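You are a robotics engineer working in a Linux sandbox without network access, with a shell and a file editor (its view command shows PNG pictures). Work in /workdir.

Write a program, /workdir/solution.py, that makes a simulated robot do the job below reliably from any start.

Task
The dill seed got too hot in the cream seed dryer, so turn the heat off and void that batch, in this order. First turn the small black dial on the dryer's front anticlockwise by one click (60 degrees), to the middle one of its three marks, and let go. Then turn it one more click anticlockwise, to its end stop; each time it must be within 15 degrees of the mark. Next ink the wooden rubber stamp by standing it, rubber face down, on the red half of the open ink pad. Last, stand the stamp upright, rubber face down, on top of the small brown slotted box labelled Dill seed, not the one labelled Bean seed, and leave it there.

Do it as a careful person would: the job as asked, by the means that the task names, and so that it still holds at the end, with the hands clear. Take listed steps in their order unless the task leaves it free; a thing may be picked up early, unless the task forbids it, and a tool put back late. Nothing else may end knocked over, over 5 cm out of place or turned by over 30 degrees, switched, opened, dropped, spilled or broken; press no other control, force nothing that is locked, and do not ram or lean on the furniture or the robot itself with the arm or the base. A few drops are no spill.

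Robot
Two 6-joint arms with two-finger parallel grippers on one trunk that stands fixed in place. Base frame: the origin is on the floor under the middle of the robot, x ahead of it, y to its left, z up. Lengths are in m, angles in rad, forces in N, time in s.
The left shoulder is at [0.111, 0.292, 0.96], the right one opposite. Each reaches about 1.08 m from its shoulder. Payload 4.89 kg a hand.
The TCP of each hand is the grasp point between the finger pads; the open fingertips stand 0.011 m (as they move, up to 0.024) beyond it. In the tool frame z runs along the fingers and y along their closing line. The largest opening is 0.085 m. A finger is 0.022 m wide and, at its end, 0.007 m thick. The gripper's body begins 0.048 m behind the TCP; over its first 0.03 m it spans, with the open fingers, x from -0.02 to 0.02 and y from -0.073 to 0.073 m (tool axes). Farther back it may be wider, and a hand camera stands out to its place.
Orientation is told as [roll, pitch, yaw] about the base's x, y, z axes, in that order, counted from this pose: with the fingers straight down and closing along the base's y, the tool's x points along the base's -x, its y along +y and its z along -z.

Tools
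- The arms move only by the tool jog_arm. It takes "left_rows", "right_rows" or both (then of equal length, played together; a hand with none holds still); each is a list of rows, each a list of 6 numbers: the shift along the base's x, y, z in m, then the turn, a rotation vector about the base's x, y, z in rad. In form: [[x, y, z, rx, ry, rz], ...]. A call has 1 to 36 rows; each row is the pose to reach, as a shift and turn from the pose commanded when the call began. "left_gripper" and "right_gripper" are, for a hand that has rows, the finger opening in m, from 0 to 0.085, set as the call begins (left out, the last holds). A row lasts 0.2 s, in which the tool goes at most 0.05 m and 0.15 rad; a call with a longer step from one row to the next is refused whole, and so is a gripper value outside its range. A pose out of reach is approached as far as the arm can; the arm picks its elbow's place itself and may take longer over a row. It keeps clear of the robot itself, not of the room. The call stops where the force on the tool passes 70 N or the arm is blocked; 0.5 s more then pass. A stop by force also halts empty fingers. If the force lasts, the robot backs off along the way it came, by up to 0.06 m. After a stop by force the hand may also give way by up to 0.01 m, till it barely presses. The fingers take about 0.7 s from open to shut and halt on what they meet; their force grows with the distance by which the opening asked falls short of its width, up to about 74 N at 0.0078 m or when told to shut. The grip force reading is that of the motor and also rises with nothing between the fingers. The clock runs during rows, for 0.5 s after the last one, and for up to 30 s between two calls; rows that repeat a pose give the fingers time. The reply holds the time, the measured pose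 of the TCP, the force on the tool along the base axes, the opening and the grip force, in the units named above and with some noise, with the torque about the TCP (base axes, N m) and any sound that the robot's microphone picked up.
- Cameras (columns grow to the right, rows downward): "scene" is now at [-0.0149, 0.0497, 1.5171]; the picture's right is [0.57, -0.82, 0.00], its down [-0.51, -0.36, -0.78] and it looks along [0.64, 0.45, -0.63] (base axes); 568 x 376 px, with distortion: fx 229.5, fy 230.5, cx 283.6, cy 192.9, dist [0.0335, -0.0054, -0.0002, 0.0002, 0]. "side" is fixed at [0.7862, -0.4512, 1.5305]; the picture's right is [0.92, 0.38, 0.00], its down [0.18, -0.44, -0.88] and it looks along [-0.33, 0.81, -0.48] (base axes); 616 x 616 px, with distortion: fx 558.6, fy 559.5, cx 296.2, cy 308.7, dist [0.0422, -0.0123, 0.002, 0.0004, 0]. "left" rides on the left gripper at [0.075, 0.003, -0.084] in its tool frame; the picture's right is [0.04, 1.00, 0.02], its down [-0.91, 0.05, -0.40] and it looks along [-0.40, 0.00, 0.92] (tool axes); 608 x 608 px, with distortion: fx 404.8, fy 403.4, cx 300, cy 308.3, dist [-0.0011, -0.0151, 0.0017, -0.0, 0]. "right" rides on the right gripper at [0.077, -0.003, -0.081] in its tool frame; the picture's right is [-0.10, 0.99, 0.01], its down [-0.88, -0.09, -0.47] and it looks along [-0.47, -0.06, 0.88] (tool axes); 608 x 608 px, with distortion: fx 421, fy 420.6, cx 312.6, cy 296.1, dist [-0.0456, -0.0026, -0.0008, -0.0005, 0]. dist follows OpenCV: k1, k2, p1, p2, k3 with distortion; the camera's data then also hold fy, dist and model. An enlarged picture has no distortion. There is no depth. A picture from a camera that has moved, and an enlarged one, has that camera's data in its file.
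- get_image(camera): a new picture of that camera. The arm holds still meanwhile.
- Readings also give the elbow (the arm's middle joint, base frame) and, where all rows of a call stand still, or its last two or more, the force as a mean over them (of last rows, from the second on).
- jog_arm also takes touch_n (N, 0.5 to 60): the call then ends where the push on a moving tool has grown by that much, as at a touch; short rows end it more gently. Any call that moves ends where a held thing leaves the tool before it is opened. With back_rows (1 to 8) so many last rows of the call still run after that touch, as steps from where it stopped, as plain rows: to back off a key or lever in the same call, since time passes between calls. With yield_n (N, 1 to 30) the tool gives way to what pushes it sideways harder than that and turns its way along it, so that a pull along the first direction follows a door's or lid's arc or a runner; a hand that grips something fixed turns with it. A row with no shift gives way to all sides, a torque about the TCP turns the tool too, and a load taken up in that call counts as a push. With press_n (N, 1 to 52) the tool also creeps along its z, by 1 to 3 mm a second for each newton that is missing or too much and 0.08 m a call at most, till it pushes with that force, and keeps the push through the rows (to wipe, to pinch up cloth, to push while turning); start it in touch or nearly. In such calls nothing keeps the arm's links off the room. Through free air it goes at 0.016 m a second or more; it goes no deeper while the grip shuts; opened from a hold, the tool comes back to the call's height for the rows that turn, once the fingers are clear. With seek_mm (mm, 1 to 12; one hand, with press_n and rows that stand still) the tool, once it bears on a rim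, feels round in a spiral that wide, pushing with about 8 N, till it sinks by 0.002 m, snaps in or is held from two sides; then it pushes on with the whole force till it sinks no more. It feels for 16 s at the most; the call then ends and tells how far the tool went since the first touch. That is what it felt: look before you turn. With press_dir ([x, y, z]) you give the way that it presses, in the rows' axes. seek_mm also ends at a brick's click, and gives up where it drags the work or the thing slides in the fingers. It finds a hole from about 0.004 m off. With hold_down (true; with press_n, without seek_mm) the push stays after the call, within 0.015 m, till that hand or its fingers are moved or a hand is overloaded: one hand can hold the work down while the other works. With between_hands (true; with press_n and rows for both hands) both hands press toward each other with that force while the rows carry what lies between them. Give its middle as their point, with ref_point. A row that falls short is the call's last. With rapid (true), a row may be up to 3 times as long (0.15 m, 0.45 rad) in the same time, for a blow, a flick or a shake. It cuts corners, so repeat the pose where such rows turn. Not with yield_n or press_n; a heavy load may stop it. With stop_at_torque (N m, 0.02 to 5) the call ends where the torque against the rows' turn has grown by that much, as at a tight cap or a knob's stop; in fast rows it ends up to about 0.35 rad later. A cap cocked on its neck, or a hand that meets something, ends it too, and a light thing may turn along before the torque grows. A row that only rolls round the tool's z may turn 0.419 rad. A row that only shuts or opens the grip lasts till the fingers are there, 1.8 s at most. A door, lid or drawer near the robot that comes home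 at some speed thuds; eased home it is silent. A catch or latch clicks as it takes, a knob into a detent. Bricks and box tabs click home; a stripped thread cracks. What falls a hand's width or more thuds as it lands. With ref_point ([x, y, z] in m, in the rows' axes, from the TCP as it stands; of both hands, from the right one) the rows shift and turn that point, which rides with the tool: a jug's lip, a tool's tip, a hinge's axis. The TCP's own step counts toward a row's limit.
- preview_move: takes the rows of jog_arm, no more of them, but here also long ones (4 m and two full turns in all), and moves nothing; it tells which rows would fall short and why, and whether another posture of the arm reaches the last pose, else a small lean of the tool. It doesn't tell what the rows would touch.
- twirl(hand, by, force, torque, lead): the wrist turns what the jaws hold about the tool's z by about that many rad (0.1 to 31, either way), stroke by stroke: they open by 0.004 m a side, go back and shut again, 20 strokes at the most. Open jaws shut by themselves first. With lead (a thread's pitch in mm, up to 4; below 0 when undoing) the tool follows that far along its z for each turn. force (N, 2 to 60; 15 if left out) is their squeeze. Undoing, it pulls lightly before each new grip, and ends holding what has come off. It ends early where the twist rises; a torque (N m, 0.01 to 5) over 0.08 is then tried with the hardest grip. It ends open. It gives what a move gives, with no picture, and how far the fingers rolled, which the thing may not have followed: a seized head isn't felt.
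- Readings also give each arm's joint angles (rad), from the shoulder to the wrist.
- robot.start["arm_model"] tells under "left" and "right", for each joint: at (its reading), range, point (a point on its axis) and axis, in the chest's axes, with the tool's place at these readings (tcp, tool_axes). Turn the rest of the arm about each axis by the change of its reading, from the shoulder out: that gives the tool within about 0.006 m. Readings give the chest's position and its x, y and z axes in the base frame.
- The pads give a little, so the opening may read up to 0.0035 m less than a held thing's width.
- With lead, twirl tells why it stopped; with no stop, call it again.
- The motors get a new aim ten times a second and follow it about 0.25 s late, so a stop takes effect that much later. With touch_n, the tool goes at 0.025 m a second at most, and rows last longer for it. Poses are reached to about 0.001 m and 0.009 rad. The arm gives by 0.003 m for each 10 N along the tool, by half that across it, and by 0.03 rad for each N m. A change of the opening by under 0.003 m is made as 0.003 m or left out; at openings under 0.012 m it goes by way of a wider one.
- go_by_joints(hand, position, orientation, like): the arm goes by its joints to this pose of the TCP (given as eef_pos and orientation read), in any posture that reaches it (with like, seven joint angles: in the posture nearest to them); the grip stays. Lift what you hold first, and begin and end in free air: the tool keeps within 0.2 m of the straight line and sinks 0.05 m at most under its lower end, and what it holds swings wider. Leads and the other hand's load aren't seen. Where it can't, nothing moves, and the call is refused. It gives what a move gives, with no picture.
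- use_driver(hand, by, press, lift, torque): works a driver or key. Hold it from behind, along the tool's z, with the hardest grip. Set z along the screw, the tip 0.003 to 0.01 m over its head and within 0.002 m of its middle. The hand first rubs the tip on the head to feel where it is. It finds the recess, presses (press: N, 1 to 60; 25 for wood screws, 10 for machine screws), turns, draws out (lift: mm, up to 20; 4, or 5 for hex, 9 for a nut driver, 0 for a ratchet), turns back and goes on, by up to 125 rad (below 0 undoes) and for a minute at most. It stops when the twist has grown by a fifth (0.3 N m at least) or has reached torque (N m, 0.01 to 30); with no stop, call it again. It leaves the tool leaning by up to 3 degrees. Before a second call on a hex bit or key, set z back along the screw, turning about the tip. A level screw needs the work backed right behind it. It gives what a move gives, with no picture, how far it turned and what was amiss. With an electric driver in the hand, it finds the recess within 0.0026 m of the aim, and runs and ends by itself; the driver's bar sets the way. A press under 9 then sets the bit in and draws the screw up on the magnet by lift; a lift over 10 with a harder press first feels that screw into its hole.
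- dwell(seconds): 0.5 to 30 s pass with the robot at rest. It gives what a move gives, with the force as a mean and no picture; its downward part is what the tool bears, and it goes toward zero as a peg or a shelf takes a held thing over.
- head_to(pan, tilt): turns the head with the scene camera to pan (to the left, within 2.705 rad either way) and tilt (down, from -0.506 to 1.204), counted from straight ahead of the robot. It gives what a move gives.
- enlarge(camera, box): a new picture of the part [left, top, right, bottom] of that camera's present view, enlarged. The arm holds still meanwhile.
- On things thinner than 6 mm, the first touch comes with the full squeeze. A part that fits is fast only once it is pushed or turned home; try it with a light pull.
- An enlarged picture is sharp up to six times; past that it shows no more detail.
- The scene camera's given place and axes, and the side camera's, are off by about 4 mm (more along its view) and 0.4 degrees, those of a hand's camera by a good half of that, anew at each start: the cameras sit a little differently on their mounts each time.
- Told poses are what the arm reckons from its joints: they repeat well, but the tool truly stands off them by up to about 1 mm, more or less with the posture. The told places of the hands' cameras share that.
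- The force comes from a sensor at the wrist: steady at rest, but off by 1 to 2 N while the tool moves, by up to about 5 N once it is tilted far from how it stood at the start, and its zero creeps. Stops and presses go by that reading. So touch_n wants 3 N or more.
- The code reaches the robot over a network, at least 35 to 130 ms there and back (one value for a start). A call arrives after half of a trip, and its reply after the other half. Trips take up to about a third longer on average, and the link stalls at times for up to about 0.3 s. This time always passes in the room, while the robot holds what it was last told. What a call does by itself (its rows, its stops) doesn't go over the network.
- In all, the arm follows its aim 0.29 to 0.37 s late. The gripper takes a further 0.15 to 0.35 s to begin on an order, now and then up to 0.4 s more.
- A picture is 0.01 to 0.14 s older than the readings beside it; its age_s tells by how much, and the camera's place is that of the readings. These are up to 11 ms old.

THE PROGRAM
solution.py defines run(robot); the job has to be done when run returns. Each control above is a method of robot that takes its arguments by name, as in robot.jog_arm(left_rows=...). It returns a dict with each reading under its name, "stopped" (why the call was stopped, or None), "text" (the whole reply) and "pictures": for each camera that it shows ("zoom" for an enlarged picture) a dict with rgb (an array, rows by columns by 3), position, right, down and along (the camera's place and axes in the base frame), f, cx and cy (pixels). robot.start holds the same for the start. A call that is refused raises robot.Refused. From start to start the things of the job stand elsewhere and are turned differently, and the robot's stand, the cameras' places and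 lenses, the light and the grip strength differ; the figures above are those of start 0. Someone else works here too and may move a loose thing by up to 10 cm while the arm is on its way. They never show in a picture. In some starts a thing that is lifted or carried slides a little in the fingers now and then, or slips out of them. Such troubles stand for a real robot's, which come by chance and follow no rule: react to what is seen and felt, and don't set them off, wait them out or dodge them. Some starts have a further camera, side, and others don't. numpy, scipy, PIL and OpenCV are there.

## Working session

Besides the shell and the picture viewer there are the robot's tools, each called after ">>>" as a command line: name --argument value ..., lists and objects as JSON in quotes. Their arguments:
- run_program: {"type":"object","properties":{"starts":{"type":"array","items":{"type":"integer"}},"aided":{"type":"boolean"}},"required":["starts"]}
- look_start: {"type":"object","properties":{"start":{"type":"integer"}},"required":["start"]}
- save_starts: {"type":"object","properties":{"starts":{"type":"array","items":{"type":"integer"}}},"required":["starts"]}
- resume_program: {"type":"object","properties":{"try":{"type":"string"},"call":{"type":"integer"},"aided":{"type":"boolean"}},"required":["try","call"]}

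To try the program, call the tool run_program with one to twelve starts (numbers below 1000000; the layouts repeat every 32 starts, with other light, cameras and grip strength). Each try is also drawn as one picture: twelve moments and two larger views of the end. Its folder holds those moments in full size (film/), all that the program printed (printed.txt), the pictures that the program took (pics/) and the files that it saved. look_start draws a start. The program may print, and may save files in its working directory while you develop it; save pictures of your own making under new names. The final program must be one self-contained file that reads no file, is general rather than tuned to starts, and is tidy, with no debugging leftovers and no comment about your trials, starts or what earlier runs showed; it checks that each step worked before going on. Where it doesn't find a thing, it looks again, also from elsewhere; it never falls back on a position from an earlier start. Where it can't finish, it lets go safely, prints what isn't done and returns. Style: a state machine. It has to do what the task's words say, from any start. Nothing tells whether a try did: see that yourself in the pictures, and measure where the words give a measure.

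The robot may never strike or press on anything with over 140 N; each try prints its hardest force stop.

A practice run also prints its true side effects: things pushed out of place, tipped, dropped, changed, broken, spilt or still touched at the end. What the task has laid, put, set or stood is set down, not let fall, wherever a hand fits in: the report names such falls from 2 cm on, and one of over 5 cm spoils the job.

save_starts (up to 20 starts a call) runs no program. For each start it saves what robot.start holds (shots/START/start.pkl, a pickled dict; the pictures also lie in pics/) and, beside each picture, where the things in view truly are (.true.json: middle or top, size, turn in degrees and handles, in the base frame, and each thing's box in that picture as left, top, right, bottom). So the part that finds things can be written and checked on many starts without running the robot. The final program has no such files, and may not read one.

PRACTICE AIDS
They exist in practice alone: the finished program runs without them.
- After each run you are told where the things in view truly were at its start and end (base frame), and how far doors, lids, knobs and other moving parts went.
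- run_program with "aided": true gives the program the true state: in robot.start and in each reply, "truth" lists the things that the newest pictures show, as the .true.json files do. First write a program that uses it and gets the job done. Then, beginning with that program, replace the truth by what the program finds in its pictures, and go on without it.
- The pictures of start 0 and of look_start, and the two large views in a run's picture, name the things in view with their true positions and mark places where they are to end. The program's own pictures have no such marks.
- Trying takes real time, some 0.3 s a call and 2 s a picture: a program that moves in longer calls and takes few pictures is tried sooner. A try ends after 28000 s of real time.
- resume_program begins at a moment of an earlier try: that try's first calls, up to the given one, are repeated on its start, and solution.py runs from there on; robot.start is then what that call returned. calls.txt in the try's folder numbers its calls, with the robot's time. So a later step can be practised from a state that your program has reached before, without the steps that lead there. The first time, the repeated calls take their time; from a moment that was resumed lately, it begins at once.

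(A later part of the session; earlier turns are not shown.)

```bash
cd /workdir && cat parts/3_stamp.py parts/4_arm.py parts/5_plan.py
```

```text
# ------------------------------------------------------------------ the stamp

# The stamp's frame lies at the middle of its ball: z away from the rubber, x along the block.
STAMP_SEEN = 0.41
BALL_RADIUS = 0.0157
BALL_OVER_FOOT = 0.0625
FOOT = -BALL_OVER_FOOT * Z
BLOCK_MIDDLE, BLOCK_HALF = np.array([0, 0, -0.0513]), np.array([0.0305, 0.0155, 0.0078])
RUBBER_CORNERS = corners([-0.029, 0.029], [-0.014, 0.014], -BALL_OVER_FOOT)
BLOCK_CORNERS = BLOCK_MIDDLE + BLOCK_HALF * corners(*[[-1, 1]] * 3)
HANDLE_CONES = np.array([[[14.3, -7], [7.2, -26]], [[7.2, -26], [8.9, -42]]]) * MM  # radius, z
HANDLE_BALLS = np.array([[15.7, 0], [11.6, -12], [8.4, -21], [7.6, -31], [8.3, -39]]) * MM


def block_edges():
    """Points on the block's edges, with the normals of the two faces that meet there."""
    rows = []
    for first, second, along in ((X, Y, Z), (Y, Z, X), (Z, X, Y)):
        half = BLOCK_HALF @ along - 0.003
        for a, b, offset in corners([-1, 1], [-1, 1], np.linspace(-half, half, int(half / 0.0022) + 1)):
            point = BLOCK_MIDDLE + BLOCK_HALF * (a * first + b * second) + offset * along
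            rows.append((point, a * first, b * second))
    return np.swapaxes(rows, 0, 1)


EDGE_POINTS, *EDGE_FACES = block_edges()


def stamp_outline(eyes):
    """The stamp's edges as seen from places in its frame: points, tangents and weights."""
    eyes = eyes[:, None]
    toward = unit(eyes)
    across = unit(np.cross(toward, Z + 1e-3 * X))
    angles = np.linspace(0, 2 * np.pi, 26, endpoint=False)[:, None]
    normals = np.cos(angles) * across + np.sin(angles) * np.cross(across, toward)
    normals = unit(normals + toward * BALL_RADIUS / length(eyes)[..., None])
    parts = [(BALL_RADIUS * normals, np.cross(normals, toward), normals[..., 2] > -0.42)]

    for ((r0, z0), (r1, z1)), side in itertools.product(HANDLE_CONES, (-1, 1)):
        slope = (r1 - r0) / (z1 - z0)
        cosine = (r0 + slope * (eyes[..., 2] - z0)) / (length(eyes[..., :2]) + 1e-9)
        angle = np.arctan2(eyes[..., 1], eyes[..., 0]) + side * np.arccos(np.clip(cosine, -1, 1))
        outward = np.cos(angle)[..., None] * X + np.sin(angle)[..., None] * Y
        run = (r1 - r0) * outward + (z1 - z0) * Z
        points = r0 * outward + z0 * Z + np.linspace(0.1, 0.9, 5)[:, None] * run
        parts.append((points, np.repeat(unit(run), 5, 1), np.repeat(abs(cosine) < 1, 5, 1)))

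    faces = sum((dot(eyes - EDGE_POINTS, normal) > 0).astype(int) for normal in EDGE_FACES)
    shape = faces.shape + (3,)
    parts.append((np.broadcast_to(EDGE_POINTS, shape), np.broadcast_to(np.cross(*EDGE_FACES), shape),
                  np.array([0, 1, 0.35])[faces]))

    points, tangents, weights = (np.concatenate(column, 1) for column in zip(*parts))
    sight = unit(eyes - points)
    for radius, height in HANDLE_BALLS:
        to_ball = height * Z - points
        ahead = dot(to_ball, sight)
        weights[(ahead > 0.004) & (dot(to_ball, to_ball) - ahead ** 2 < (radius - MM / 2) ** 2)] = 0
    walls = [(BLOCK_MIDDLE + side * (BLOCK_HALF - MM) - points) / (sight + 1e-9) for side in (-1, 1)]
    enter, leave = np.minimum(*walls).max(-1), np.maximum(*walls).min(-1)
    weights[(enter < leave) & (leave > 0)] = 0
    return points, tangents, weights * length(np.cross(tangents, sight))


class StampView:
    """The edges that a view shows round one place, sharp and blurred."""

    REACH, RESOLUTION = 0.11, 0.0005

    def __init__(self, view, place):
        self.view = view
        pixel = length(place - view.camera.at) / view.focal[0]
        self.zoom = pixel / self.RESOLUTION
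        self.origin = (view.project(place) - self.REACH / pixel).astype(np.float32)
        steps = np.arange(2 * self.REACH / self.RESOLUTION) / self.zoom
        pixels = (np.dstack(np.meshgrid(steps, steps)) + self.origin).astype(np.float32)
        rgb = sample(blur(view.rgb, max(0.5 / self.zoom, 0.3)), pixels)
        in_sight = cv2.erode(sample(view.open, pixels), np.ones((5, 5)))[..., None]
        sharp = edge_field(rgb, max(1.3, 0.8 * self.zoom)) * in_sight
        self.fields = {False: np.dstack([sharp, in_sight]),
                       True: np.dstack([blur(sharp, 3.0), in_sight])}

    def support(self, poses, rough):
        """For a batch of poses, by handle and block: how much outline lies on edges, and in sight."""
        eyes = np.einsum("ni,nij->nj", self.view.camera.at - poses.at, poses.axes)
        points, tangents, weights = stamp_outline(eyes)
        pixels = self.view.project(poses.place(points))
        edges = sample(self.fields[rough], (pixels - self.origin) * np.float32(self.zoom))
        on_edges = agreement(edges, self.view.project(poses.place(points + MM * tangents)) - pixels)
        parts = [0, weights.shape[1] - len(EDGE_POINTS)]
        return [np.add.reduceat(weights * share, parts, 1) for share in (on_edges, edges[..., 2])]


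def stamp_score(stamp_views, poses, rough=False):
    on_edges, in_sight = np.sum([view.support(poses, rough) for view in stamp_views], 0)
    shares = on_edges / (in_sight + 6 * np.sqrt(len(stamp_views)))
    return (shares.sum(1) + shares.min(1)) / 3


def fit_stamp(stamp_views, guess, shift=0.004, swing=0.15):
    """Refine the stamp's pose, which is off by about this shift and swing; gives (pose, score)."""
    spread = np.append(shift * np.ones(3), [swing] * 3)

    def poses(rows):
        return Pose(guess.at + rows[..., :3], turn(rows[..., 3:]) @ guess.axes)

    def score(rows, rough=False):
        doubt = 0.01 * np.square(rows / spread).sum(1)
        return stamp_score(stamp_views, poses(rows), rough) - doubt / (1 + rough)

    row, _ = climb(lambda rows: score(rows, True), np.zeros(6), 0.6 * spread, rounds=10, count=70)
    row, fit = climb(score, row, np.repeat([0.0007, 0.03], 3), rounds=10, count=70)
    return poses(row), fit


def stamp_attitudes():
    """Axes spread over the ways in which the stamp can stand, lean or lie."""
    attitudes = []
    for tilt in np.arange(0, 131, 10) * DEG:
        for heading in np.linspace(0, 2 * np.pi, int(1 + 48 * np.sin(tilt)), endpoint=False):
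            spins = np.arange(0, 180, 15 if tilt else 5) * DEG
            attitudes.append(turn(heading * Z) @ turn(tilt * Y) @ turn(np.outer(spins, Z)))
    return np.concatenate(attitudes)


ATTITUDES = stamp_attitudes()


def stamp_at_ball(views, ball):
    """The stamp's likeliest pose with its ball about here; gives (pose, score)."""
    stamp_views = [StampView(view, ball) for view in views]
    scores = stamp_score(stamp_views, Pose(np.tile(ball, (len(ATTITUDES), 1)), ATTITUDES), True)
    upright = ATTITUDES[:, 2, 2] > 0.999
    picks = [np.argmax(scores + upright)]
    for _ in range(3):
        alike = abs(dot(ATTITUDES[:, :, 0], ATTITUDES[picks[-1], :, 0])) > 0.85
        scores[alike & (dot(ATTITUDES[:, :, 2], ATTITUDES[picks[-1], :, 2]) > 0.94)] = -1
        picks.append(scores.argmax())
    return best_of(fit_stamp(stamp_views, Pose(ball, ATTITUDES[pick])) for pick in picks)


def ball_scores(view, places):
    """How much each place looks like the stamp's wooden ball, and whether it is in sight.

    The picture is redrawn stereographically, so that a ball is round anywhere in it.
    """
    toward = unit(places.mean((0, 1, 2)) - view.camera.at)
    across = unit(np.cross(view.camera.axes[:, 1], toward))
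    frame = Pose(view.camera.at, np.column_stack([across, np.cross(toward, across), toward]))
    local = frame.local(places).reshape(len(places), -1, 3)
    distance = length(local)
    flat = local[..., :2] / (distance + local[..., 2])[..., None]
    radii = BALL_RADIUS / (distance + local[..., 2])
    gain = 13 / np.median(radii)
    low, high = flat.min((0, 1)) - 2 * radii.max(), flat.max((0, 1)) + 2 * radii.max()
    u, v = np.meshgrid(*(np.arange(a, b, 1 / gain) for a, b in zip(low, high)))
    pixels = view.project(frame.place(np.dstack([2 * u, 2 * v, 1 - u * u - v * v])))
    rgb = sample(blur(view.rgb, max(view.focal[0] / gain, 0.3)), pixels)
    in_sight = cv2.erode(sample(view.open, pixels), np.ones((5, 5)))
    field = edge_field(rgb, 0.9) * in_sight[..., None]
    red, green, blue = np.moveaxis(blur(rgb, 1.5), -1, 0)
    wooden = (red > 1.04 * green) & (red > 1.25 * blue) & (green - blue > 0.15 * (red - blue))
    wooden = np.minimum(2 * blur(wooden.astype(np.float32), 5), 1)

    spots = ((flat - low) * gain).astype(np.float32)
    radii = np.rint(radii * gain)
    scores = np.zeros(radii.shape, np.float32)
    for radius in np.unique(radii):
        x, y = np.meshgrid(*[np.arange(-radius - 2, radius + 3)] * 2)
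        ring = np.exp(-np.square(np.hypot(x, y) - radius))
        ring, angle = ring / ring.sum(), 2 * np.arctan2(y, x)
        roundness = (cv2.filter2D(field[..., 0], -1, ring * np.cos(angle))
                     + cv2.filter2D(field[..., 1], -1, ring * np.sin(angle)))
        scores += (radii == radius) * sample(roundness * wooden, spots)
    shape = places.shape[:3]
    return scores.reshape(shape), sample(blur(in_sight, 8), spots).reshape(shape)


def find_stamp(views, middle, half):
    """Search two or more views of the bench within half of a middle pose; gives (pose, score)."""
    places = middle.place(lattice(*(np.arange(-h, h, 0.002) for h in half),
                                  np.arange(0.012, 0.1, 0.004)))
    each, in_sight = np.swapaxes([ball_scores(view, places) for view in views], 0, 1)
    scores = np.sort(each, 0)[-2] + each.sum(0) / (in_sight.sum(0) + 1)
    balls = [index for index in peaks(scores, 6, 8) if scores[index] > 0.45 * scores.max()]
    return best_of(stamp_at_ball(views, places[index]) for index in balls)


def hide_stamp(view, stamp):
    view.hide(stamp.place(BLOCK_MIDDLE + 1.15 * (BLOCK_CORNERS - BLOCK_MIDDLE)))
    rim = unit(corners(*[[-1, -0.4, 0.4, 1]] * 3))
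    view.hide(stamp.place(np.vstack([(r + MM) * rim + z * Z for r, z in HANDLE_BALLS[[0, -1]]])))


def settled(stamp, bench):
    """A stamp at rest that looks nearly upright is upright, and its ball isn't sunk in the bench."""
    stamp = stamp.shifted(max(bench.at[2] + BALL_RADIUS - stamp.at[2], 0) * Z)
    return Pose.level(stamp.at, stamp.yaw) if stamp.tilt < 12 * DEG else stamp


def stands_on(stamp, top, half):
    rubber = top.local(stamp.place(RUBBER_CORNERS))
    return stamp.tilt < DEG and (abs(rubber) < [*half, 0.009]).all()


def slide_in(views, held):
    """The held stamp's new pose if the views clearly show one, else None; all in the tool's frame.

    The stamp may swing, and its ball move along the pads, but that stays midway between them.
    """
    stamp_views = [StampView(view, held.at) for view in views]
    _, steady = fit_stamp(stamp_views, held, 0.003, 0.04)
    random, fits = np.random.default_rng(0), []
    for swing in (0.15, 0.3, 0.45, 0.7) * 2:
        balls = random.uniform([-7 * MM, -MM, -10 * MM], [7 * MM, MM, 13 * MM], (4000, 3))
        axes = turn(random.normal(0, [0.2, swing, 0.15], balls.shape)) @ held.axes
        pick = stamp_score(stamp_views, Pose(balls, axes), True).argmax()
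        fits.append(fit_stamp(stamp_views, Pose(balls[pick], axes[pick]), (3 * MM, 0.7 * MM, 3 * MM)))
    slid, score = best_of(fits)
    return slid if score > max(steady + 0.1, STAMP_SEEN) else None


# ------------------------------------------------------------------ the arms

DOWN = np.diag([-1.0, 1.0, -1.0])
WIDE_OPEN = 0.085
LINK_RADIUS = 0.075
HAND_BALLS = np.array([[0, 0, -0.09, 0.05], [0, 0, -0.13, 0.053], [0, 0, -0.18, 0.06],
                       [0, 0, -0.24, LINK_RADIUS], [0.08, 0, -0.1, 0.036],
                       [-0.045, 0, -0.105, 0.034]])  # x, y, z and radius, with a margin

# The ends of a finger pad's edges, counted from the tip of its inside.
FINGER_EDGES = np.array([[[11, 1.3, -5], [11, 1.3, -35]], [[11, 7.5, -5], [11, 7.5, -35]],
                         [[-11, 0, -5], [-11, 0, -35]], [[-6, 0, 0], [6, 0, 0]],
                         [[11, 2.3, -37.5], [11, 6.5, -37.5]]]) * MM


class Setback(Exception):
    """A step didn't work out; the text tells what was seen or felt."""


def tool_axes(orientation):
    return Rotation.from_euler("xyz", orientation).as_matrix() @ DOWN


def lean_and_twist(axes):
    """A tool's attitude as a lean about the base's x and y, after a twist about the upright."""
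    lean = unit(np.cross(axes[:, 2], Z)) * np.arccos(np.clip(-axes[2, 2], -1, 1))
    return lean + bearing(turn(-lean) @ -axes[:, 0]) * Z


def glide(start, goals, stride, swing):
    """Evenly spaced tool poses through the goals. The twist never wraps, so nor does the wrist."""
    poses = []
    for here, there in zip([start, *goals], goals):
        first, last = lean_and_twist(here.axes), lean_and_twist(there.axes)
        angle = length((last - first)[:2]) + abs((last - first)[2])
        count = int(max(length(there.at - here.at) / stride, angle / swing)) + 1
        for part in np.arange(1, count + 1) / count:
            *lean, twist = first + part * (last - first)
            axes = turn([*lean, 0]) @ turn(twist * Z) @ DOWN
            poses.append(Pose(here.at + part * (there.at - here.at), axes))
    return poses


def fingertip_reach(opening):
    """How far the fingertips stand beyond the TCP."""
    return np.interp(opening, [0, 0.03, 0.05, 0.07, 0.085], [0.0245, 0.023, 0.0205, 0.016, 0.011])


def hide_fingers(view, tool, opening):
    tip, gap = fingertip_reach(opening), opening / 2
    for side in (-1, 1):
        pad = corners([-0.014, 0.014], [gap - 0.002, gap + 0.016], [tip + 0.002, tip - 0.04])
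        link = np.vstack([corners([-0.021, 0.021], [gap - 0.001, gap + 0.034], tip - 0.04),
                          corners([-0.021, 0.021], [0.008, 0.07], -0.075)])
        view.hide(tool.place(pad * [1, side, 1]))
        view.hide(tool.place(link * [1, side, 1]))
    view.hide(tool.place(corners([-0.02, 0.02], [-0.04, 0.04], [-0.046, -0.08])))


def camera_offset(view, tool, opening):
    """How far a hand's camera sits from its told place, in tool axes; gives (offset, score).

    It is told by where the edges of the finger pads appear in the picture.
    """
    ends = FINGER_EDGES + [0, opening / 2, fingertip_reach(opening)]
    starts, ends = np.swapaxes(np.vstack([ends, ends * [1, -1, 1]]), 0, 1)
    points = np.linspace(starts, ends, 12).reshape(-1, 3)
    steps = np.tile(MM * unit(ends - starts), (12, 1))
    sharp = edge_field(view.rgb, 1.2)

    def score(offsets, field=sharp):
        pixels = view.project(tool.place(points - offsets[:, None]))
        ahead = view.project(tool.place(points + steps - offsets[:, None]))
        return agreement(sample(field, pixels), ahead - pixels).mean(1)

    trials = corners(*[np.arange(-10.5, 11, 0.75) * MM] * 3)
    return climb(score, trials[score(trials, blur(sharp, 1.2)).argmax()], [0.0004] * 3, rounds=8)


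def hand_balls(opening):
    """Balls that cover the hand, in its frame: rows of x, y, z and radius."""
    tip, gap = fingertip_reach(opening), opening / 2
    finger = np.array([[0.011, gap, tip, 0.004], [0.011, gap + 0.007, tip, 0.004],
                       [0.008, gap + 0.008, tip - 0.02, 0.011], [0.008, gap + 0.016, tip - 0.045, 0.02],
                       [0.008, 0.055, -0.06, 0.024]])
    return np.vstack([HAND_BALLS] + [finger * [x, y, 1, 1] for x in (-1, 1) for y in (-1, 1)])


class Room:
    """What the arms keep clear of, as blocks that are given by two opposite corners."""

    # These count from the bench's top under the dial, in the dryer's axes.
    FIXTURES = {"bench": ((-0.2, -1.6, -0.2), (0.5, 0.5, 0)),
                "dryer": ((0, -0.27, 0), (0.3, 0.06, 0.287)),
                "dryer's handle": ((-0.04, -0.25, 0.06), (0, -0.22, 0.17)),
                "low machines": ((0.075, -0.8, 0), (0.4, -0.27, 0.07)),
                "tall machines": ((0.04, -1.6, 0), (0.4, -0.82, 0.25)),
                "shelf": ((0.17, -1.6, 0.45), (0.5, 0.5, 1.2)),
                "wall": ((0.35, -1.6, 0), (0.5, 0.5, 1.2))}

    def __init__(self, bench, pad, boxes, bystanders):
        self.bench = bench
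        self.blocks = [(bench, *block) for block in [*self.FIXTURES.values(), *bystanders] if bench]
        self.blocks += [(box, (*-BOX_HALF, -BOX_HEIGHT), (*BOX_HALF, 0)) for box in boxes if box]
        if pad:
            self.blocks.append((pad, (*-PAD_HALF, -PAD_HEIGHT), (*PAD_HALF, 0)))

    def gaps(self, points):
        """The distance of each point from the nearest block."""
        gaps = np.full(points.shape[:-1], np.inf)
        for frame, low, high in self.blocks:
            local = frame.local(points)
            gaps = np.minimum(gaps, length(local - np.clip(local, low, high)))
        return gaps

    def leeway(self, poses, balls):
        """The least gap, in their own radii, that some balls keep from the blocks at these poses."""
        return (self.gaps(np.array([pose.place(balls[:, :3]) for pose in poses])) / balls[:, 3]).min()

    def fits_hand(self, tools, opening, spare=False):
        return self.leeway(tools, hand_balls(opening)) > (1.1 if spare else 0.9)


class Linkage:
    """An arm's joints, from the model that the robot gives of itself."""

    def __init__(self, readings, side):
        model = readings["arm_model"][side]
        chest = Pose(np.array(readings["chest position"]), np.array(readings["chest axes"]).T)
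        self.used = length(np.array(model["axis"])) > 0
        self.zero, self.limits, points, axes = (np.array(model[key])[self.used]
                                                for key in ("at", "range", "point", "axis"))
        self.points, self.axes = chest.place(points), unit(axes @ chest.axes.T)
        self.tool = chest @ Pose(np.array(model["tcp"]), np.array(model["tool_axes"]).T)

    def forward(self, angles):
        """The tool's pose, and a point on each joint's axis and that axis."""
        link, points, axes = Pose(np.zeros(3), np.eye(3)), [], []
        spins = turn(self.axes * (angles - self.zero)[:, None])
        for point, axis, spin in zip(self.points, self.axes, spins):
            points.append(link.place(point))
            axes.append(link.axes @ axis)
            link = link @ Pose(point - spin @ point, spin)
        return link @ self.tool, np.array(points), np.array(axes)

    def solve(self, angles, goal, spare):
        """The nearest angles for a pose; None if it is out of reach or near a limit or a dead point."""
        margin, agility = (0.35, 0.06) if spare else (0.08, 0.03)
        for _ in range(15):
            tool, points, axes = self.forward(angles)
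            miss = np.concatenate([goal.at - tool.at, 0.3 * turn_between(tool.axes, goal.axes)])
            jacobian = np.hstack([np.cross(axes, tool.at - points), 0.3 * axes]).T
            if length(miss) < MM:
                free = np.minimum(angles - self.limits[:, 0], self.limits[:, 1] - angles).min() > margin
                return angles if free and np.linalg.svd(jacobian)[1][-1] > agility else None
            change = np.linalg.lstsq(jacobian, miss, rcond=1e-3)[0]
            angles = angles + change * min(1, 0.4 / abs(change).max())
        return None


class Arm:
    """One arm with its hand and camera."""

    ROWS = 34

    def __init__(self, robot, side):
        self.robot, self.side, self.readings = robot, side, robot.start
        self.linkage = Linkage(robot.start, side)
        self.rest = Pose(np.array([0.38, 0.55 if side == "left" else -0.55, 1.3]), DOWN)
        self.camera_fit = np.zeros(3), 0.55  # the best (offset, score) so far

    def reading(self, name):
        return np.array(self.readings[f"{self.side}_{name}"], float)

    @property
    def tool(self):
        return Pose(self.reading("eef_pos"), tool_axes(self.reading("orientation")))

    @property
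    def opening(self):
        return float(self.reading("opening"))

    @property
    def grips(self):
        return self.reading("finger_force") > 6

    def can_pass(self, goals, room, opening=WIDE_OPEN, spare=False):
        """Whether the arm gets through these poses clear of the room, if asked with some to spare."""
        poses = glide(self.tool, goals, 0.04, 0.3)
        if not room.fits_hand(poses, opening, spare):
            return False
        angles = self.reading("joint angles")[self.linkage.used]
        for pose in poses:
            angles = self.linkage.solve(angles, pose, spare)
            if angles is None:
                return False
            joints = self.linkage.forward(angles)[1][2:5]
            if room.gaps(np.linspace(joints[:-1], joints[1:], 6)).min() < LINK_RADIUS:
                return False
        return True

    def way_to(self, goals, room, spare=False):
        """A free way to the first of some poses, from where the others can be reached; or None."""
        above = [pose.shifted(0.1 * Z) for pose in (self.tool, goals[0])]
        for detour in ([], above, [self.rest]):
            if self.can_pass(detour + goals, room, spare=spare):
                return detour + goals[:1]
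        return None

    def follow(self, poses, opening=None, **options):
        """Play the poses as rows and let the arm settle; gives why it was stopped, or None."""
        if opening is not None:
            options[f"{self.side}_gripper"] = opening
        for first in range(0, len(poses), self.ROWS):
            tool = self.tool
            rows = [np.concatenate([pose.at - tool.at, turn_between(tool.axes, pose.axes)]).tolist()
                    for pose in poses[first:first + self.ROWS]]
            self.readings = self.robot.jog_arm(**{f"{self.side}_rows": rows + rows[-1:] * 2}, **options)
            if self.readings["stopped"]:
                return self.readings["stopped"]
        return None

    def move(self, *goals, stride=0.04, swing=0.13, **options):
        """Move through free air; any stop or shortfall is a setback."""
        stopped = self.follow(glide(self.tool, goals, stride, swing), **options)
        if stopped or length(self.tool.at - goals[-1].at) > 0.006:
            raise Setback(f"the {self.side} arm didn't get there ({stopped or 'it fell short'})")

    def carry(self, goals):
        """Move gently with a load; gives why it was stopped, or None."""
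        return self.follow(glide(self.tool, goals, 0.01, 0.08))

    def feel_toward(self, goal, stride, **options):
        """Move slowly till the hand touches something or arrives; gives whether it touched."""
        return bool(self.follow(glide(self.tool, [goal], stride, 0.05), touch_n=4, **options))

    def set_opening(self, opening):
        self.follow([self.tool], opening)

    def pinch(self, width):
        """Close gently, as a hard squeeze can shoot a round thing out; gives whether the hand grips."""
        for squeeze in (0.0025, 0.0056):
            self.set_opening(width - squeeze)
            if self.reading("finger_force") > 10:
                return abs(self.opening - width) < 0.005
        return False

    def look(self):
        view = View(self.robot.get_image(camera=self.side)["pictures"][self.side])
        if self.opening > WIDE_OPEN - 0.002 and self.camera_fit[1] < 0.7:
            self.camera_fit = best_of([self.camera_fit, camera_offset(view, self.tool, self.opening)])
        return self.corrected(view)

    def look_closer(self, view, points):
        """An enlarged picture of some points in the present view, or None if it lacks them."""
        pixels = view.project(points)
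        box = np.array([pixels.min(0) - 12, pixels.max(0) + 12], int)
        if (box < 0).any() or (box >= view.size).any():
            return None
        reply = self.robot.enlarge(camera=self.side, box=box.ravel().tolist())
        return self.corrected(View(reply["pictures"]["zoom"]))

    def corrected(self, view):
        view.camera = view.camera.shifted(self.tool.axes @ self.camera_fit[0])
        hide_fingers(view, self.tool, self.opening)
        return view


# ------------------------------------------------------------------ planning the stamp's way

AROUND_BALL = 0.052  # an opening
APPROACH = 0.05
CARRY_HEIGHT = BOX_HEIGHT + 0.016
BENCH_FRONT = -0.16


def strain(axes, bench):
    """How far a tool's attitude is from upright, with its camera toward the robot."""
    *lean, twist = lean_and_twist(axes)
    return (length(lean) / (25 * DEG)) ** 2 + (wrap(twist - bench.yaw) / (80 * DEG)) ** 2


def grips(stamp):
    """Each (tool pose, cost) that takes the ball with the closing line square to the handle."""
    heading = bearing(stamp.axes[:, 2]) if stamp.tilt > 0.01 else stamp.yaw
    handle = turn(heading * Z) @ turn(stamp.tilt * Y)
    for lean, spin in itertools.product(range(-90, 91, 15), range(0, 360, 15)):
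        tool = Pose(stamp.at, handle @ tool_axes([0, lean * DEG, spin * DEG]))
        yield from ((tool.backed(0.009), 0), (tool.backed(0.014), 1.5))


def last_poses(held, top, bench):
    """Each (tool pose, cost) that stands the held stamp in the middle of a top, at best lengthwise.

    The hand may lean far out over the bench's edge, but not along the bench, where things stand.
    """
    for about, askew in itertools.product((0, 180), (0, -12, 12, -35, 35, -60, 60, 90)):
        tool = Pose.level(top.at - FOOT, top.yaw + (about + askew) * DEG) @ held.inverse()
        if abs(tool.axes[:, 2] @ bench.axes[:, 1]) < 0.65:
            yield tool, strain(tool.axes, bench) + min((askew / 15) ** 2, 4)


def carry_path(start, end, held, room):
    """Tool poses that bring the stamp over its stand, clear of the boxes however it hangs.

    The path bows round what stands in its way, if it can without leaving the bench.
    """
    height = room.bench.at[2] + CARRY_HEIGHT + BALL_OVER_FOOT
    straight = [tool.shifted((height - tool.place(held.at)[2]) * Z)
                for tool in [start] + glide(start, [end], 0.03, 0.25)]
    bow = np.outer(np.sin(np.linspace(0, np.pi, len(straight))), room.bench.axes[:, 0])
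    load = np.column_stack([held.place(RUBBER_CORNERS), np.full(4, 0.005)])
    balls = np.vstack([hand_balls(AROUND_BALL), load])

    def merit(path):
        overhang = max(BENCH_FRONT - room.bench.local([tool.at for tool in path])[:, 0].min(), 0)
        return round(min(room.leeway(path, balls), 1.3) - 4 * overhang, 1)

    return max(([tool.shifted(depth * aside) for tool, aside in zip(straight, bow)]
                for depth in (0, -0.03, 0.03, -0.06, 0.06, -0.1, 0.1, -0.14, 0.14)), key=merit)


def approach_path(grip):
    return [grip.backed(APPROACH).shifted(0.05 * Z), grip.backed(APPROACH)]


def plan_pick(arms, stamp, top, room):
    """The easiest (arm, tool pose) to take the stamp with and stand it on a top.

    The first arm is preferred.
    """
    options = []
    for grip, grip_cost in grips(stamp):
        if grip.axes[2, 2] < -0.45 and room.fits_hand([grip], AROUND_BALL):
            for end, end_cost in last_poses(grip.inverse() @ stamp, top, room.bench):
                cost = grip_cost + strain(grip.axes, room.bench) + end_cost
                options += [(cost + 2 * rank, arm, grip, end) for rank, arm in enumerate(arms)]
    options.sort(key=lambda option: option[0])
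    reachable = {}
    for spare, (_, arm, grip, end) in itertools.product((True, False), options):
        way, key = [*approach_path(grip), grip], (spare, arm, grip)
        if key not in reachable:
            reachable[key] = arm.can_pass(way, room, AROUND_BALL, spare)
        if reachable[key] and room.fits_hand([end], AROUND_BALL, spare):
            way += [*carry_path(grip, end, grip.inverse() @ stamp, room), end, end.backed(APPROACH)]
            if arm.can_pass(way, room, AROUND_BALL, spare):
                return arm, grip
    raise Setback("there is no free way to take the stamp and stand it")


def plan_carry(arm, held, top, room):
    """The easiest (path, last tool pose) that stands the held stamp on a top."""
    ends = sorted(last_poses(held, top, room.bench),
                  key=lambda end: end[1] + length(turn_between(arm.tool.axes, end[0].axes)) / 2)
    for end, _ in ends:
        path = carry_path(arm.tool, end, held, room)
        if arm.can_pass([*path, end, end.backed(APPROACH)], room, arm.opening):
            return path, end
    raise Setback("there is no free way to stand the stamp as it is held")
```

```bash
cd /workdir && ls dev runs && cat dev/ed.py dev/wrap.py dev/drop.py dev/moved.py dev/t_common.py dev/t_lying.py
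```

```text
dev:
base.py
drop.py
dump.py
ed.py
kin.py
meas.py
meas2.py
mk_replay.py
moved.py
parts_run012
parts_run017
plan.txt
proto.py
replay.py
sol.py
solution_run012.py
surveys.pkl
sweep.py
t1.py
t10.py
t2.py
t27.py
t3.py
t4.py
t5.py
t6.py
t7.py
t8.py
t9.py
t_107.py
t_148.py
t_70.py
t_by.py
t_by20.py
t_common.py
t_dial.py
t_flat.py
t_hand.py
t_hand2.py
t_hold.py
t_lying.py
t_mc.py
t_mount.py
t_mount2.py
t_moves.py
t_pad.py
t_pad2.py
t_pad3.py
t_panel.py
t_place.py
t_plan.py
t_seat.py
t_slide.py
t_slide2.py
t_slides_all.py
t_surv.py
t_sw.py
t_up.py
wrap.py

runs:
002_start14
002_start2
003_start14
003_start16
003_start5
004_start0
004_start1
004_start2
004_start3
004_start4
004_start6
004_start7
004_start8
004_start9
005_start0
005_start4
005_start5
006_start1
006_start11
006_start34
006_start35
006_start38
006_start39
006_start40
006_start41
006_start42
006_start44
006_start45
006_start46
007_start1
007_start10
007_start15
007_start17
007_start18
007_start19
007_start38
007_start44
008_start32
008_start36
008_start37
008_start47
008_start48
008_start49
009_start105
009_start17
009_start33
009_start4
009_start47
009_start48
009_start68
009_start71
009_start77
009_start83
010_start48
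010_start66
010_start69
010_start71
010_start72
010_start76
011_start64
011_start67
011_start70
011_start74
011_start78
011_start79
012_start20
012_start21
012_start22
012_start23
012_start24
012_start25
012_start26
012_start27
012_start28
012_start29
012_start30
012_start31
014_start109
014_start43
014_start52
014_start54
014_start57
014_start60
014_start65
014_start80
014_start81
014_start84
015_start43
016_start109
016_start52
016_start54
016_start60
016_start80
016_start81
017_start107
017_start112
017_start113
017_start116
017_start124
017_start148
017_start59
017_start84
017_start91
017_start97
018_start160
018_start161
018_start162
018_start163
018_start164
018_start165
018_start166
018_start167
018_start168
018_start169
018_start170
018_start171
019_start163
020_start163
021_start1
021_start107
021_start163
021_start35
021_start47
021_start64
021_start70
022_start64
022_start67
022_start70
022_start74
022_start79
G,V,S,A,P,J=['/workdir/parts/'+n for n in('1_geometry.py','2_vision.py','3_stamp.py','4_arm.py','5_plan.py','6_job.py')]
def sub(p,a,b):
    s=open(p).read(); assert s.count(a)==1,(p,a,s.count(a)); open(p,'w').write(s.replace(a,b))
def span(p,a,b,new):
    s=open(p).read(); i=s.index(a); j=s.index(b,i) if b else len(s); open(p,'w').write(s[:i]+new+s[j:]); return s[i:j]


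# ---- development wrapper
import pickle as _pk, time as _tm, builtins as _bi, traceback as _tb
_LOG=[];_TXT=[];_TRUTH={}
def _say(*a):
    with np.printoptions(precision=1,suppress=True): _TXT.append(' '.join(str(x) for x in a))
def print(*a): _say('>>',*a)
def _true(name):
    return _TRUTH.get(name)
def _ball():
    st=_true('rubber stamp')
    if st is None: return None,None
    b=np.array(st['handles'][0]); return b+0.0015*unit(b-st['centre']),st
def _stamp_err(p):
    b,st=_ball()
    if b is None: return f'at {np.round(p.at,3).tolist()} tilt {p.tilt/DEG:.0f} yaw {p.yaw/DEG:.0f}'
    return f"err {np.round((p.at-b)*1000,1).tolist()} tilt {p.tilt/DEG:.0f}/{st['tilt']} dyaw {wrap(p.yaw/DEG-st['yaw'],180):.0f}"
class _Rob:
    def __init__(s,r): s._r=r; s.start=r.start; s.Refused=r.Refused; _LOG.append(('start',None,r.start,None)); s._note(r.start)
    def _note(s,out):
        if out.get('pictures'): _TRUTH.pop('rubber stamp',None)
        for t in (out.get('truth') or [])[::-1]:
            if not (t['name']=='seed drying box' and _JOB[0] and _JOB[0].dryer and length(_JOB[0].bench.local(t['centre'])[:2]-[-0.086,-0.325])<0.02): _TRUTH[t['name']]=t
    def __getattr__(s,n):
        def f(**k):
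            k=_HOOK(s._r,n,k) or k
            out=getattr(s._r,n)(**k); s._note(out)
            _LOG.append((n,k,out,_STATE[0]))
            if out.get('stopped'): _say('   stop:',out['stopped'][:90])
            if 'heard' in out.get('text',''): _say('   ',[l for l in out['text'].split('\n') if 'heard' in l][0][:80])
            return out
        return f
_STATE=[None];_JOB=[None]
def _HOOK(r,n,k): return None
def _trace(name,fmt):
    f=globals()[name]
    def g(*a,**k):
        t=_tm.process_time(); out=f(*a,**k)
        try: _say('   ',name,f'#{len(_LOG)-1}',fmt(out,*a),f'{_tm.process_time()-t:.1f}s')
        except Exception as e: _say('   ',name,'?',repr(e))
        return out
    globals()[name]=g
def _dry(p):
    d=_true('seed dryer heat dial')
    if p is None or d is None: return ''
    return np.round(Pose.level(d['pivot'],bearing(d['axis'])).local(p.at)*1000,1).tolist()
def _top(p,pat):
    t=_true('ink pad' if pat is PAD else 'seed drying box')
    if t is None: return np.round(p.at,3).tolist()
    return np.round((p.at-(np.array(t['top']) if pat is PAD else np.array(t['centre'])+0.015*Z))*1000).astype(int).tolist()
_trace('find_panel',lambda o,*a:(round(float(o[1]),2),_dry(o[0])))
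_trace('fit_dial',lambda o,*a:(round(float(o[1]),2),_dry(o[0])))
_trace('read_dial',lambda o,*a:(round(o[0]/DEG),round(float(o[1]),2),(_true('seed dryer heat dial') or {}).get('now')))
_trace('find_tops',lambda o,pat,*a:('pad' if pat is PAD else 'box',[(round(float(s),2),_top(p,pat)) for p,s in o]))
_trace('camera_offset',lambda o,*a:(np.round(o[0]*1000,1).tolist(),round(float(o[1]),2)))
_trace('find_bystanders',lambda o,v,*a:(len(v),np.round(np.array(o).reshape(-1,6)*1000).astype(int).tolist()))
_trace('read_label',lambda o,*a:o)
_trace('find_stamp',lambda o,*a:(round(float(o[1]),2),_stamp_err(o[0])))
_trace('slide_in',lambda o,v,e:('SLID' if o else 'steady',_stamp_err(_JOB[0].arm.tool@(o or e))))
_trace('plan_pick',lambda o,*a:o and (o[0].side,np.round(lean_and_twist(o[1].axes)/DEG).tolist()))
def _state(name):
    f=getattr(Job,name)
    def g(self,*a):
        _STATE[0]=name; _JOB[0]=self
        _say(name.upper(),f'#{len(_LOG)-1}',self.arm.side,'t',self.arm.readings['clock'],'op',self.arm.opening,self.arm.reading('finger_force'),'F',self.arm.reading('ft_force'))
        return f(self,*a)
    setattr(Job,name,g)
for _s in State:
    if _s is not State.END: _state(_s.name.lower())
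def _meth(name,fmt):
    f=getattr(Job,name)
    def g(self,*a):
        out=f(self,*a); _say('   ',name,f'#{len(_LOG)-1}',fmt(self,out)); return out
    setattr(Job,name,g)
_LAST={}
for _n in('fit_stamp','best_of'):
    def _mk(n):
        f=globals()[n]
        def g(*a,**k):
            _LAST[n]=f(*a,**k); return _LAST[n]
        globals()[n]=g
    _mk(_n)
_meth('spot_target',lambda j,o:(bool(o),round(float(_LAST['best_of'][1]),2),_top(j.target,PAD if j.inking else BOX)))
_meth('stamp_in_place',lambda j,o:(bool(o),round(float(_LAST['fit_stamp'][1]),2),_stamp_err(_LAST['fit_stamp'][0])))
_run=run
def run(robot):
    try: _run(_Rob(robot))
    except Exception: _say('>> CRASH',_tb.format_exc()[-700:])
    finally:
        open('trace.txt','w').write('\n'.join(_TXT)+'\n')
        for _,_,out,_ in _LOG:
            for p in (out.get('pictures') or {}).values():
                if 'rgb' in p: p['jpg']=cv2.imencode('.png',np.asarray(p.pop('rgb')))[1]
        _pk.dump(_LOG,open('log.pkl','wb'))
        _bi.print('\n'.join(t[3:] for t in _TXT if t.startswith('>>') and not t.startswith('>> Done'))[-500:],f'cpu {_tm.process_time():.0f}')


# ---- development: tip the stamp over once, on the bench, to practise the recovery
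_rng=np.random.default_rng(); _ONCE=[1]
_carry=Job.carry_stamp
def _tip(self):
    if _ONCE and self.has_load():
        _ONCE.pop(); t=self.arm.tool; st=self.stamp; best=None
        for _ in range(400):
            yaw=st.yaw+_rng.uniform(-1.2,1.2); s=_rng.choice([-1,1])
            foot=Pose.level(st.place(FOOT)+np.append(_rng.uniform(-0.04,0.04,2),0),yaw)
            lie=foot.place([[0,-s*0.08,0.016],[0,-s*0.05,0.016],[0.03,-s*0.02,0.016],[-0.03,-s*0.02,0.016],[0.03,s*0.015,0.016],[-0.03,s*0.015,0.016]])
            r=self.room; r.blocks=r.blocks[1:]
            if r.gaps(lie-0.01*Z).min()<0.02 or self.bench.local(lie)[:,0].min()<-0.14: continue
            ax=turn(s*0.66*foot.axes[:,0])@foot.axes
            p=Pose(foot.at+0.013*Z-ax@FOOT,ax)@self.held.inverse()
            if self.arm.can_pass([t.shifted(0.04*Z),p.shifted(0.04*Z),p,p.backed(0.05)],self.room,0.06): best=p; break
        if best is None: _say('>> NO DROP'); return _carry(self)
        _say('>> TIP dir',round(wrap(bearing(ax[:,2])-self.bench.yaw)/DEG))
        self.arm.carry([t.shifted(0.04*Z),p.shifted(0.04*Z),p]); self.arm.feel_toward(p.shifted(-0.01*Z),0.0015)
        self.arm.set_opening(0.06); self.arm.move(self.arm.tool.backed(0.05),stride=0.01); self.arm.move(t.shifted(0.05*Z),opening=0.029)
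    return _carry(self)
Job.carry_stamp=_tip
Job.MOST_SETBACKS=4


# ---- development: spoil the belief about where things are, once each, to practise finding them again
_rng=np.random.default_rng(); _DONE=set()
def _elsewhere(job,pose,clear):
    for _ in range(300):
        a=_rng.uniform(0,6.28); d=_rng.uniform(0.02,0.1); p=Pose.level(pose.at+d*np.array([np.cos(a),np.sin(a),0]),pose.yaw+_rng.uniform(-.4,.4))
        others=[t for t in [*job.tops.values(),*job.other_boxes] if t is not pose]
        if -0.15<job.bench.local(p.at)[0]<0.02 and all(length((p.at-t.at)[:2])>clear for t in others):
            _say('>> MOVED',round(d*1000)); return p
    return pose
_pick=Job.pick_stamp; _car=Job.carry_stamp
def _p(self):
    if 'stamp' not in _DONE: _DONE.add('stamp'); self.stamp=_elsewhere(self,self.stamp,0.07)
    return _pick(self)
def _c(self):
    if self.todo[0] not in _DONE: _DONE.add(self.todo[0]); self.tops[self.todo[0]]=_elsewhere(self,self.target,0.1)
    return _car(self)
Job.pick_stamp=_p; Job.carry_stamp=_c; Job.MOST_SETBACKS=4
import sys,pickle,glob,time,json
sys.path.insert(0,'/workdir/dev')
src=''.join(open(f).read() for f in sorted(glob.glob('/workdir/parts/[1-9]_*.py')))
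open('/workdir/dev/sol.py','w').write(src)
from sol import *
import base
np.set_printoptions(precision=1,suppress=True,linewidth=200)
def T(tr,n): return [t for t in tr if n in t['name']]
def true_dryer(tr):
    d=T(tr,'dial')[0]; return Pose.level(d['pivot'],bearing(d['axis']))
def loadlog(run):
    out=[];last=None
    for tag,cam,p,tr,r in pickle.load(open(run+'/log.pkl','rb')):
        r=r or last; last=r
        v=View(p); tool=None
        if cam in('left','right'):
            tool=Pose(*base.pose(r,cam)); hide_fingers(v,tool,r[cam+'_opening'])
        out.append((tag,v,tr,tool))
    return out
OLD=sorted(glob.glob('/workdir/runs/00[34]_*'))

def overlay(v,poses,size=400,reach=0.06,centre=None):
    p0=poses[0]; c=p0.place([0,0,-0.028]) if centre is None else centre
    r=reach/length(c-v.camera.at)*v.focal[0]; o=v.project(c)-r; k=size/(2*r)
    im=cv2.warpAffine((np.clip(v.rgb*(0.6+0.4*v.open[...,None])*1.15,0,1)*255).astype(np.uint8),np.array([[k,0,-k*o[0]],[0,k,-k*o[1]]],float),(size,size),flags=cv2.INTER_CUBIC)
    for p,col in zip(poses,[(0,255,0),(0,80,255),(255,0,255)]):
        pts,tg,w=stamp_outline(p.local(v.camera.at)[None])
        for u,ww in zip((v.project(p.place(pts[0]))-o)*k,w[0]):
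            if ww>0.05: cv2.circle(im,(int(round(u[0]*8)),int(round(u[1]*8))),10 if ww>0.5 else 6,col,-1,cv2.LINE_AA,3)
    return im
def sheet(ims,out,cols=4):
    ims=list(ims)
    while len(ims)%cols: ims.append(np.zeros_like(ims[0]))
    cv2.imwrite(out,np.vstack([np.hstack(ims[i:i+cols]) for i in range(0,len(ims),cols)])[...,::-1])
class Shot: pass
def shots(run):
    out={};last=None;tr={}
    for i,(n,k,r,state) in enumerate(pickle.load(open((run if '/' in run else '/workdir/runs/'+run)+'/log.pkl','rb'))):
        if 'left_eef_pos' in r: last=r
        now={}
        for t in (r.get('truth') or [])[::-1]: tr[t['name']]=now[t['name']]=t
        if n in('get_image','enlarge'):
            p=list(r['pictures'].values())[0]; p['rgb']=cv2.imdecode(p['jpg'],1)
            s=Shot(); s.i=i; s.pic=p; s.cam=k['camera']; s.zoom=n=='enlarge'; s.state=state; s.truth=dict(tr); s.now=now; s.tool=None; s.r=last
            if s.cam!='scene':
                s.tool=Pose(np.array(last[s.cam+'_eef_pos']),tool_axes(last[s.cam+'_orientation'])); s.opening=last[s.cam+'_opening']
            out[i]=s
    return out
def view(s):
    v=View(s.pic)
    if s.tool: hide_fingers(v,s.tool,s.opening)
    return v
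def tstamp(s):
    st=s.truth['rubber stamp']; ball=np.array(st['handles'][0]); ax=unit(ball-st['centre'])
    if st['tilt']<2: return Pose.level(ball+0.0015*Z,st['yaw']*DEG)
    z=turn(unit(np.cross(Z,ax))*st['tilt']*DEG)@Z; x=turn(st['yaw']*DEG*Z)@X; x=unit(x-z*(x@z))
    return Pose(ball+0.0015*ax,np.column_stack([x,np.cross(z,x),z]))
def tbox(s): b=s.truth['seed drying box']; return Pose.level(np.array(b['centre'])+0.015*Z,b['yaw']*DEG)
def tpad(s): b=s.truth['ink pad']; return Pose.level(b['top'],b['yaw']*DEG)
def tdryer(s): return true_dryer(list(s.truth.values()))
def topview(v,p,half=0.075,size=400):
    a=np.linspace(-half,half,size); c,o=v.colours(p.place(lattice(a,a[::-1],0)[:,:,0].transpose(1,0,2)))
    return (np.clip(c*(0.55+0.45*o[...,None])*1.1,0,1)*255).astype(np.uint8)
def small(v,size=400): return cv2.resize((v.rgb*255).astype(np.uint8),(size,size),interpolation=cv2.INTER_AREA)
from t_plan import *
rng=np.random.default_rng(int(sys.argv[1])); ok=n=0
for s in range(int(sys.argv[1]),20,2):
  for rep in range(3):
    j=setup(s,False); j.todo=j.todo[2+rep%2:]
    a,b=j.tops[Step.INK].at,j.tops[Step.VOID].at
    while 1:
        tilt,spin=[(90,90),(90,90),(108,0)][rng.integers(3)]; h=rng.uniform(-180,180)
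        at=a+(b-a)*rng.uniform(0.1,0.9)+rng.normal(size=3)*0.03; at[2]=j.bench.at[2]+BALL_RADIUS
        ax=j.bench.axes@turn(h*DEG*Z)@turn(tilt*DEG*Y)@turn(spin*DEG*Z); st=Pose(at+0.04*ax[:,2]*[1,1,0],ax)
        R=j.room; R.blocks=R.blocks[1:]
        if R.gaps(st.at)>0.017 and R.gaps(st.place(BLOCK_CORNERS)).min()>0.003 and j.bench.local(st.at)[0]>-0.16: break
    j.stamp=st; t=time.time(); n+=1
    try: r=transfer(j); ok+=1
    except Setback as e: r=f'NONE {time.time()-t:.0f}s'
    print(s,tilt,f'h{h:.0f} x{j.bench.local(st.at)[0]*1000:.0f} gap{R.gaps(st.at)*1000:.0f}',r,flush=True)
print(ok,n)
```

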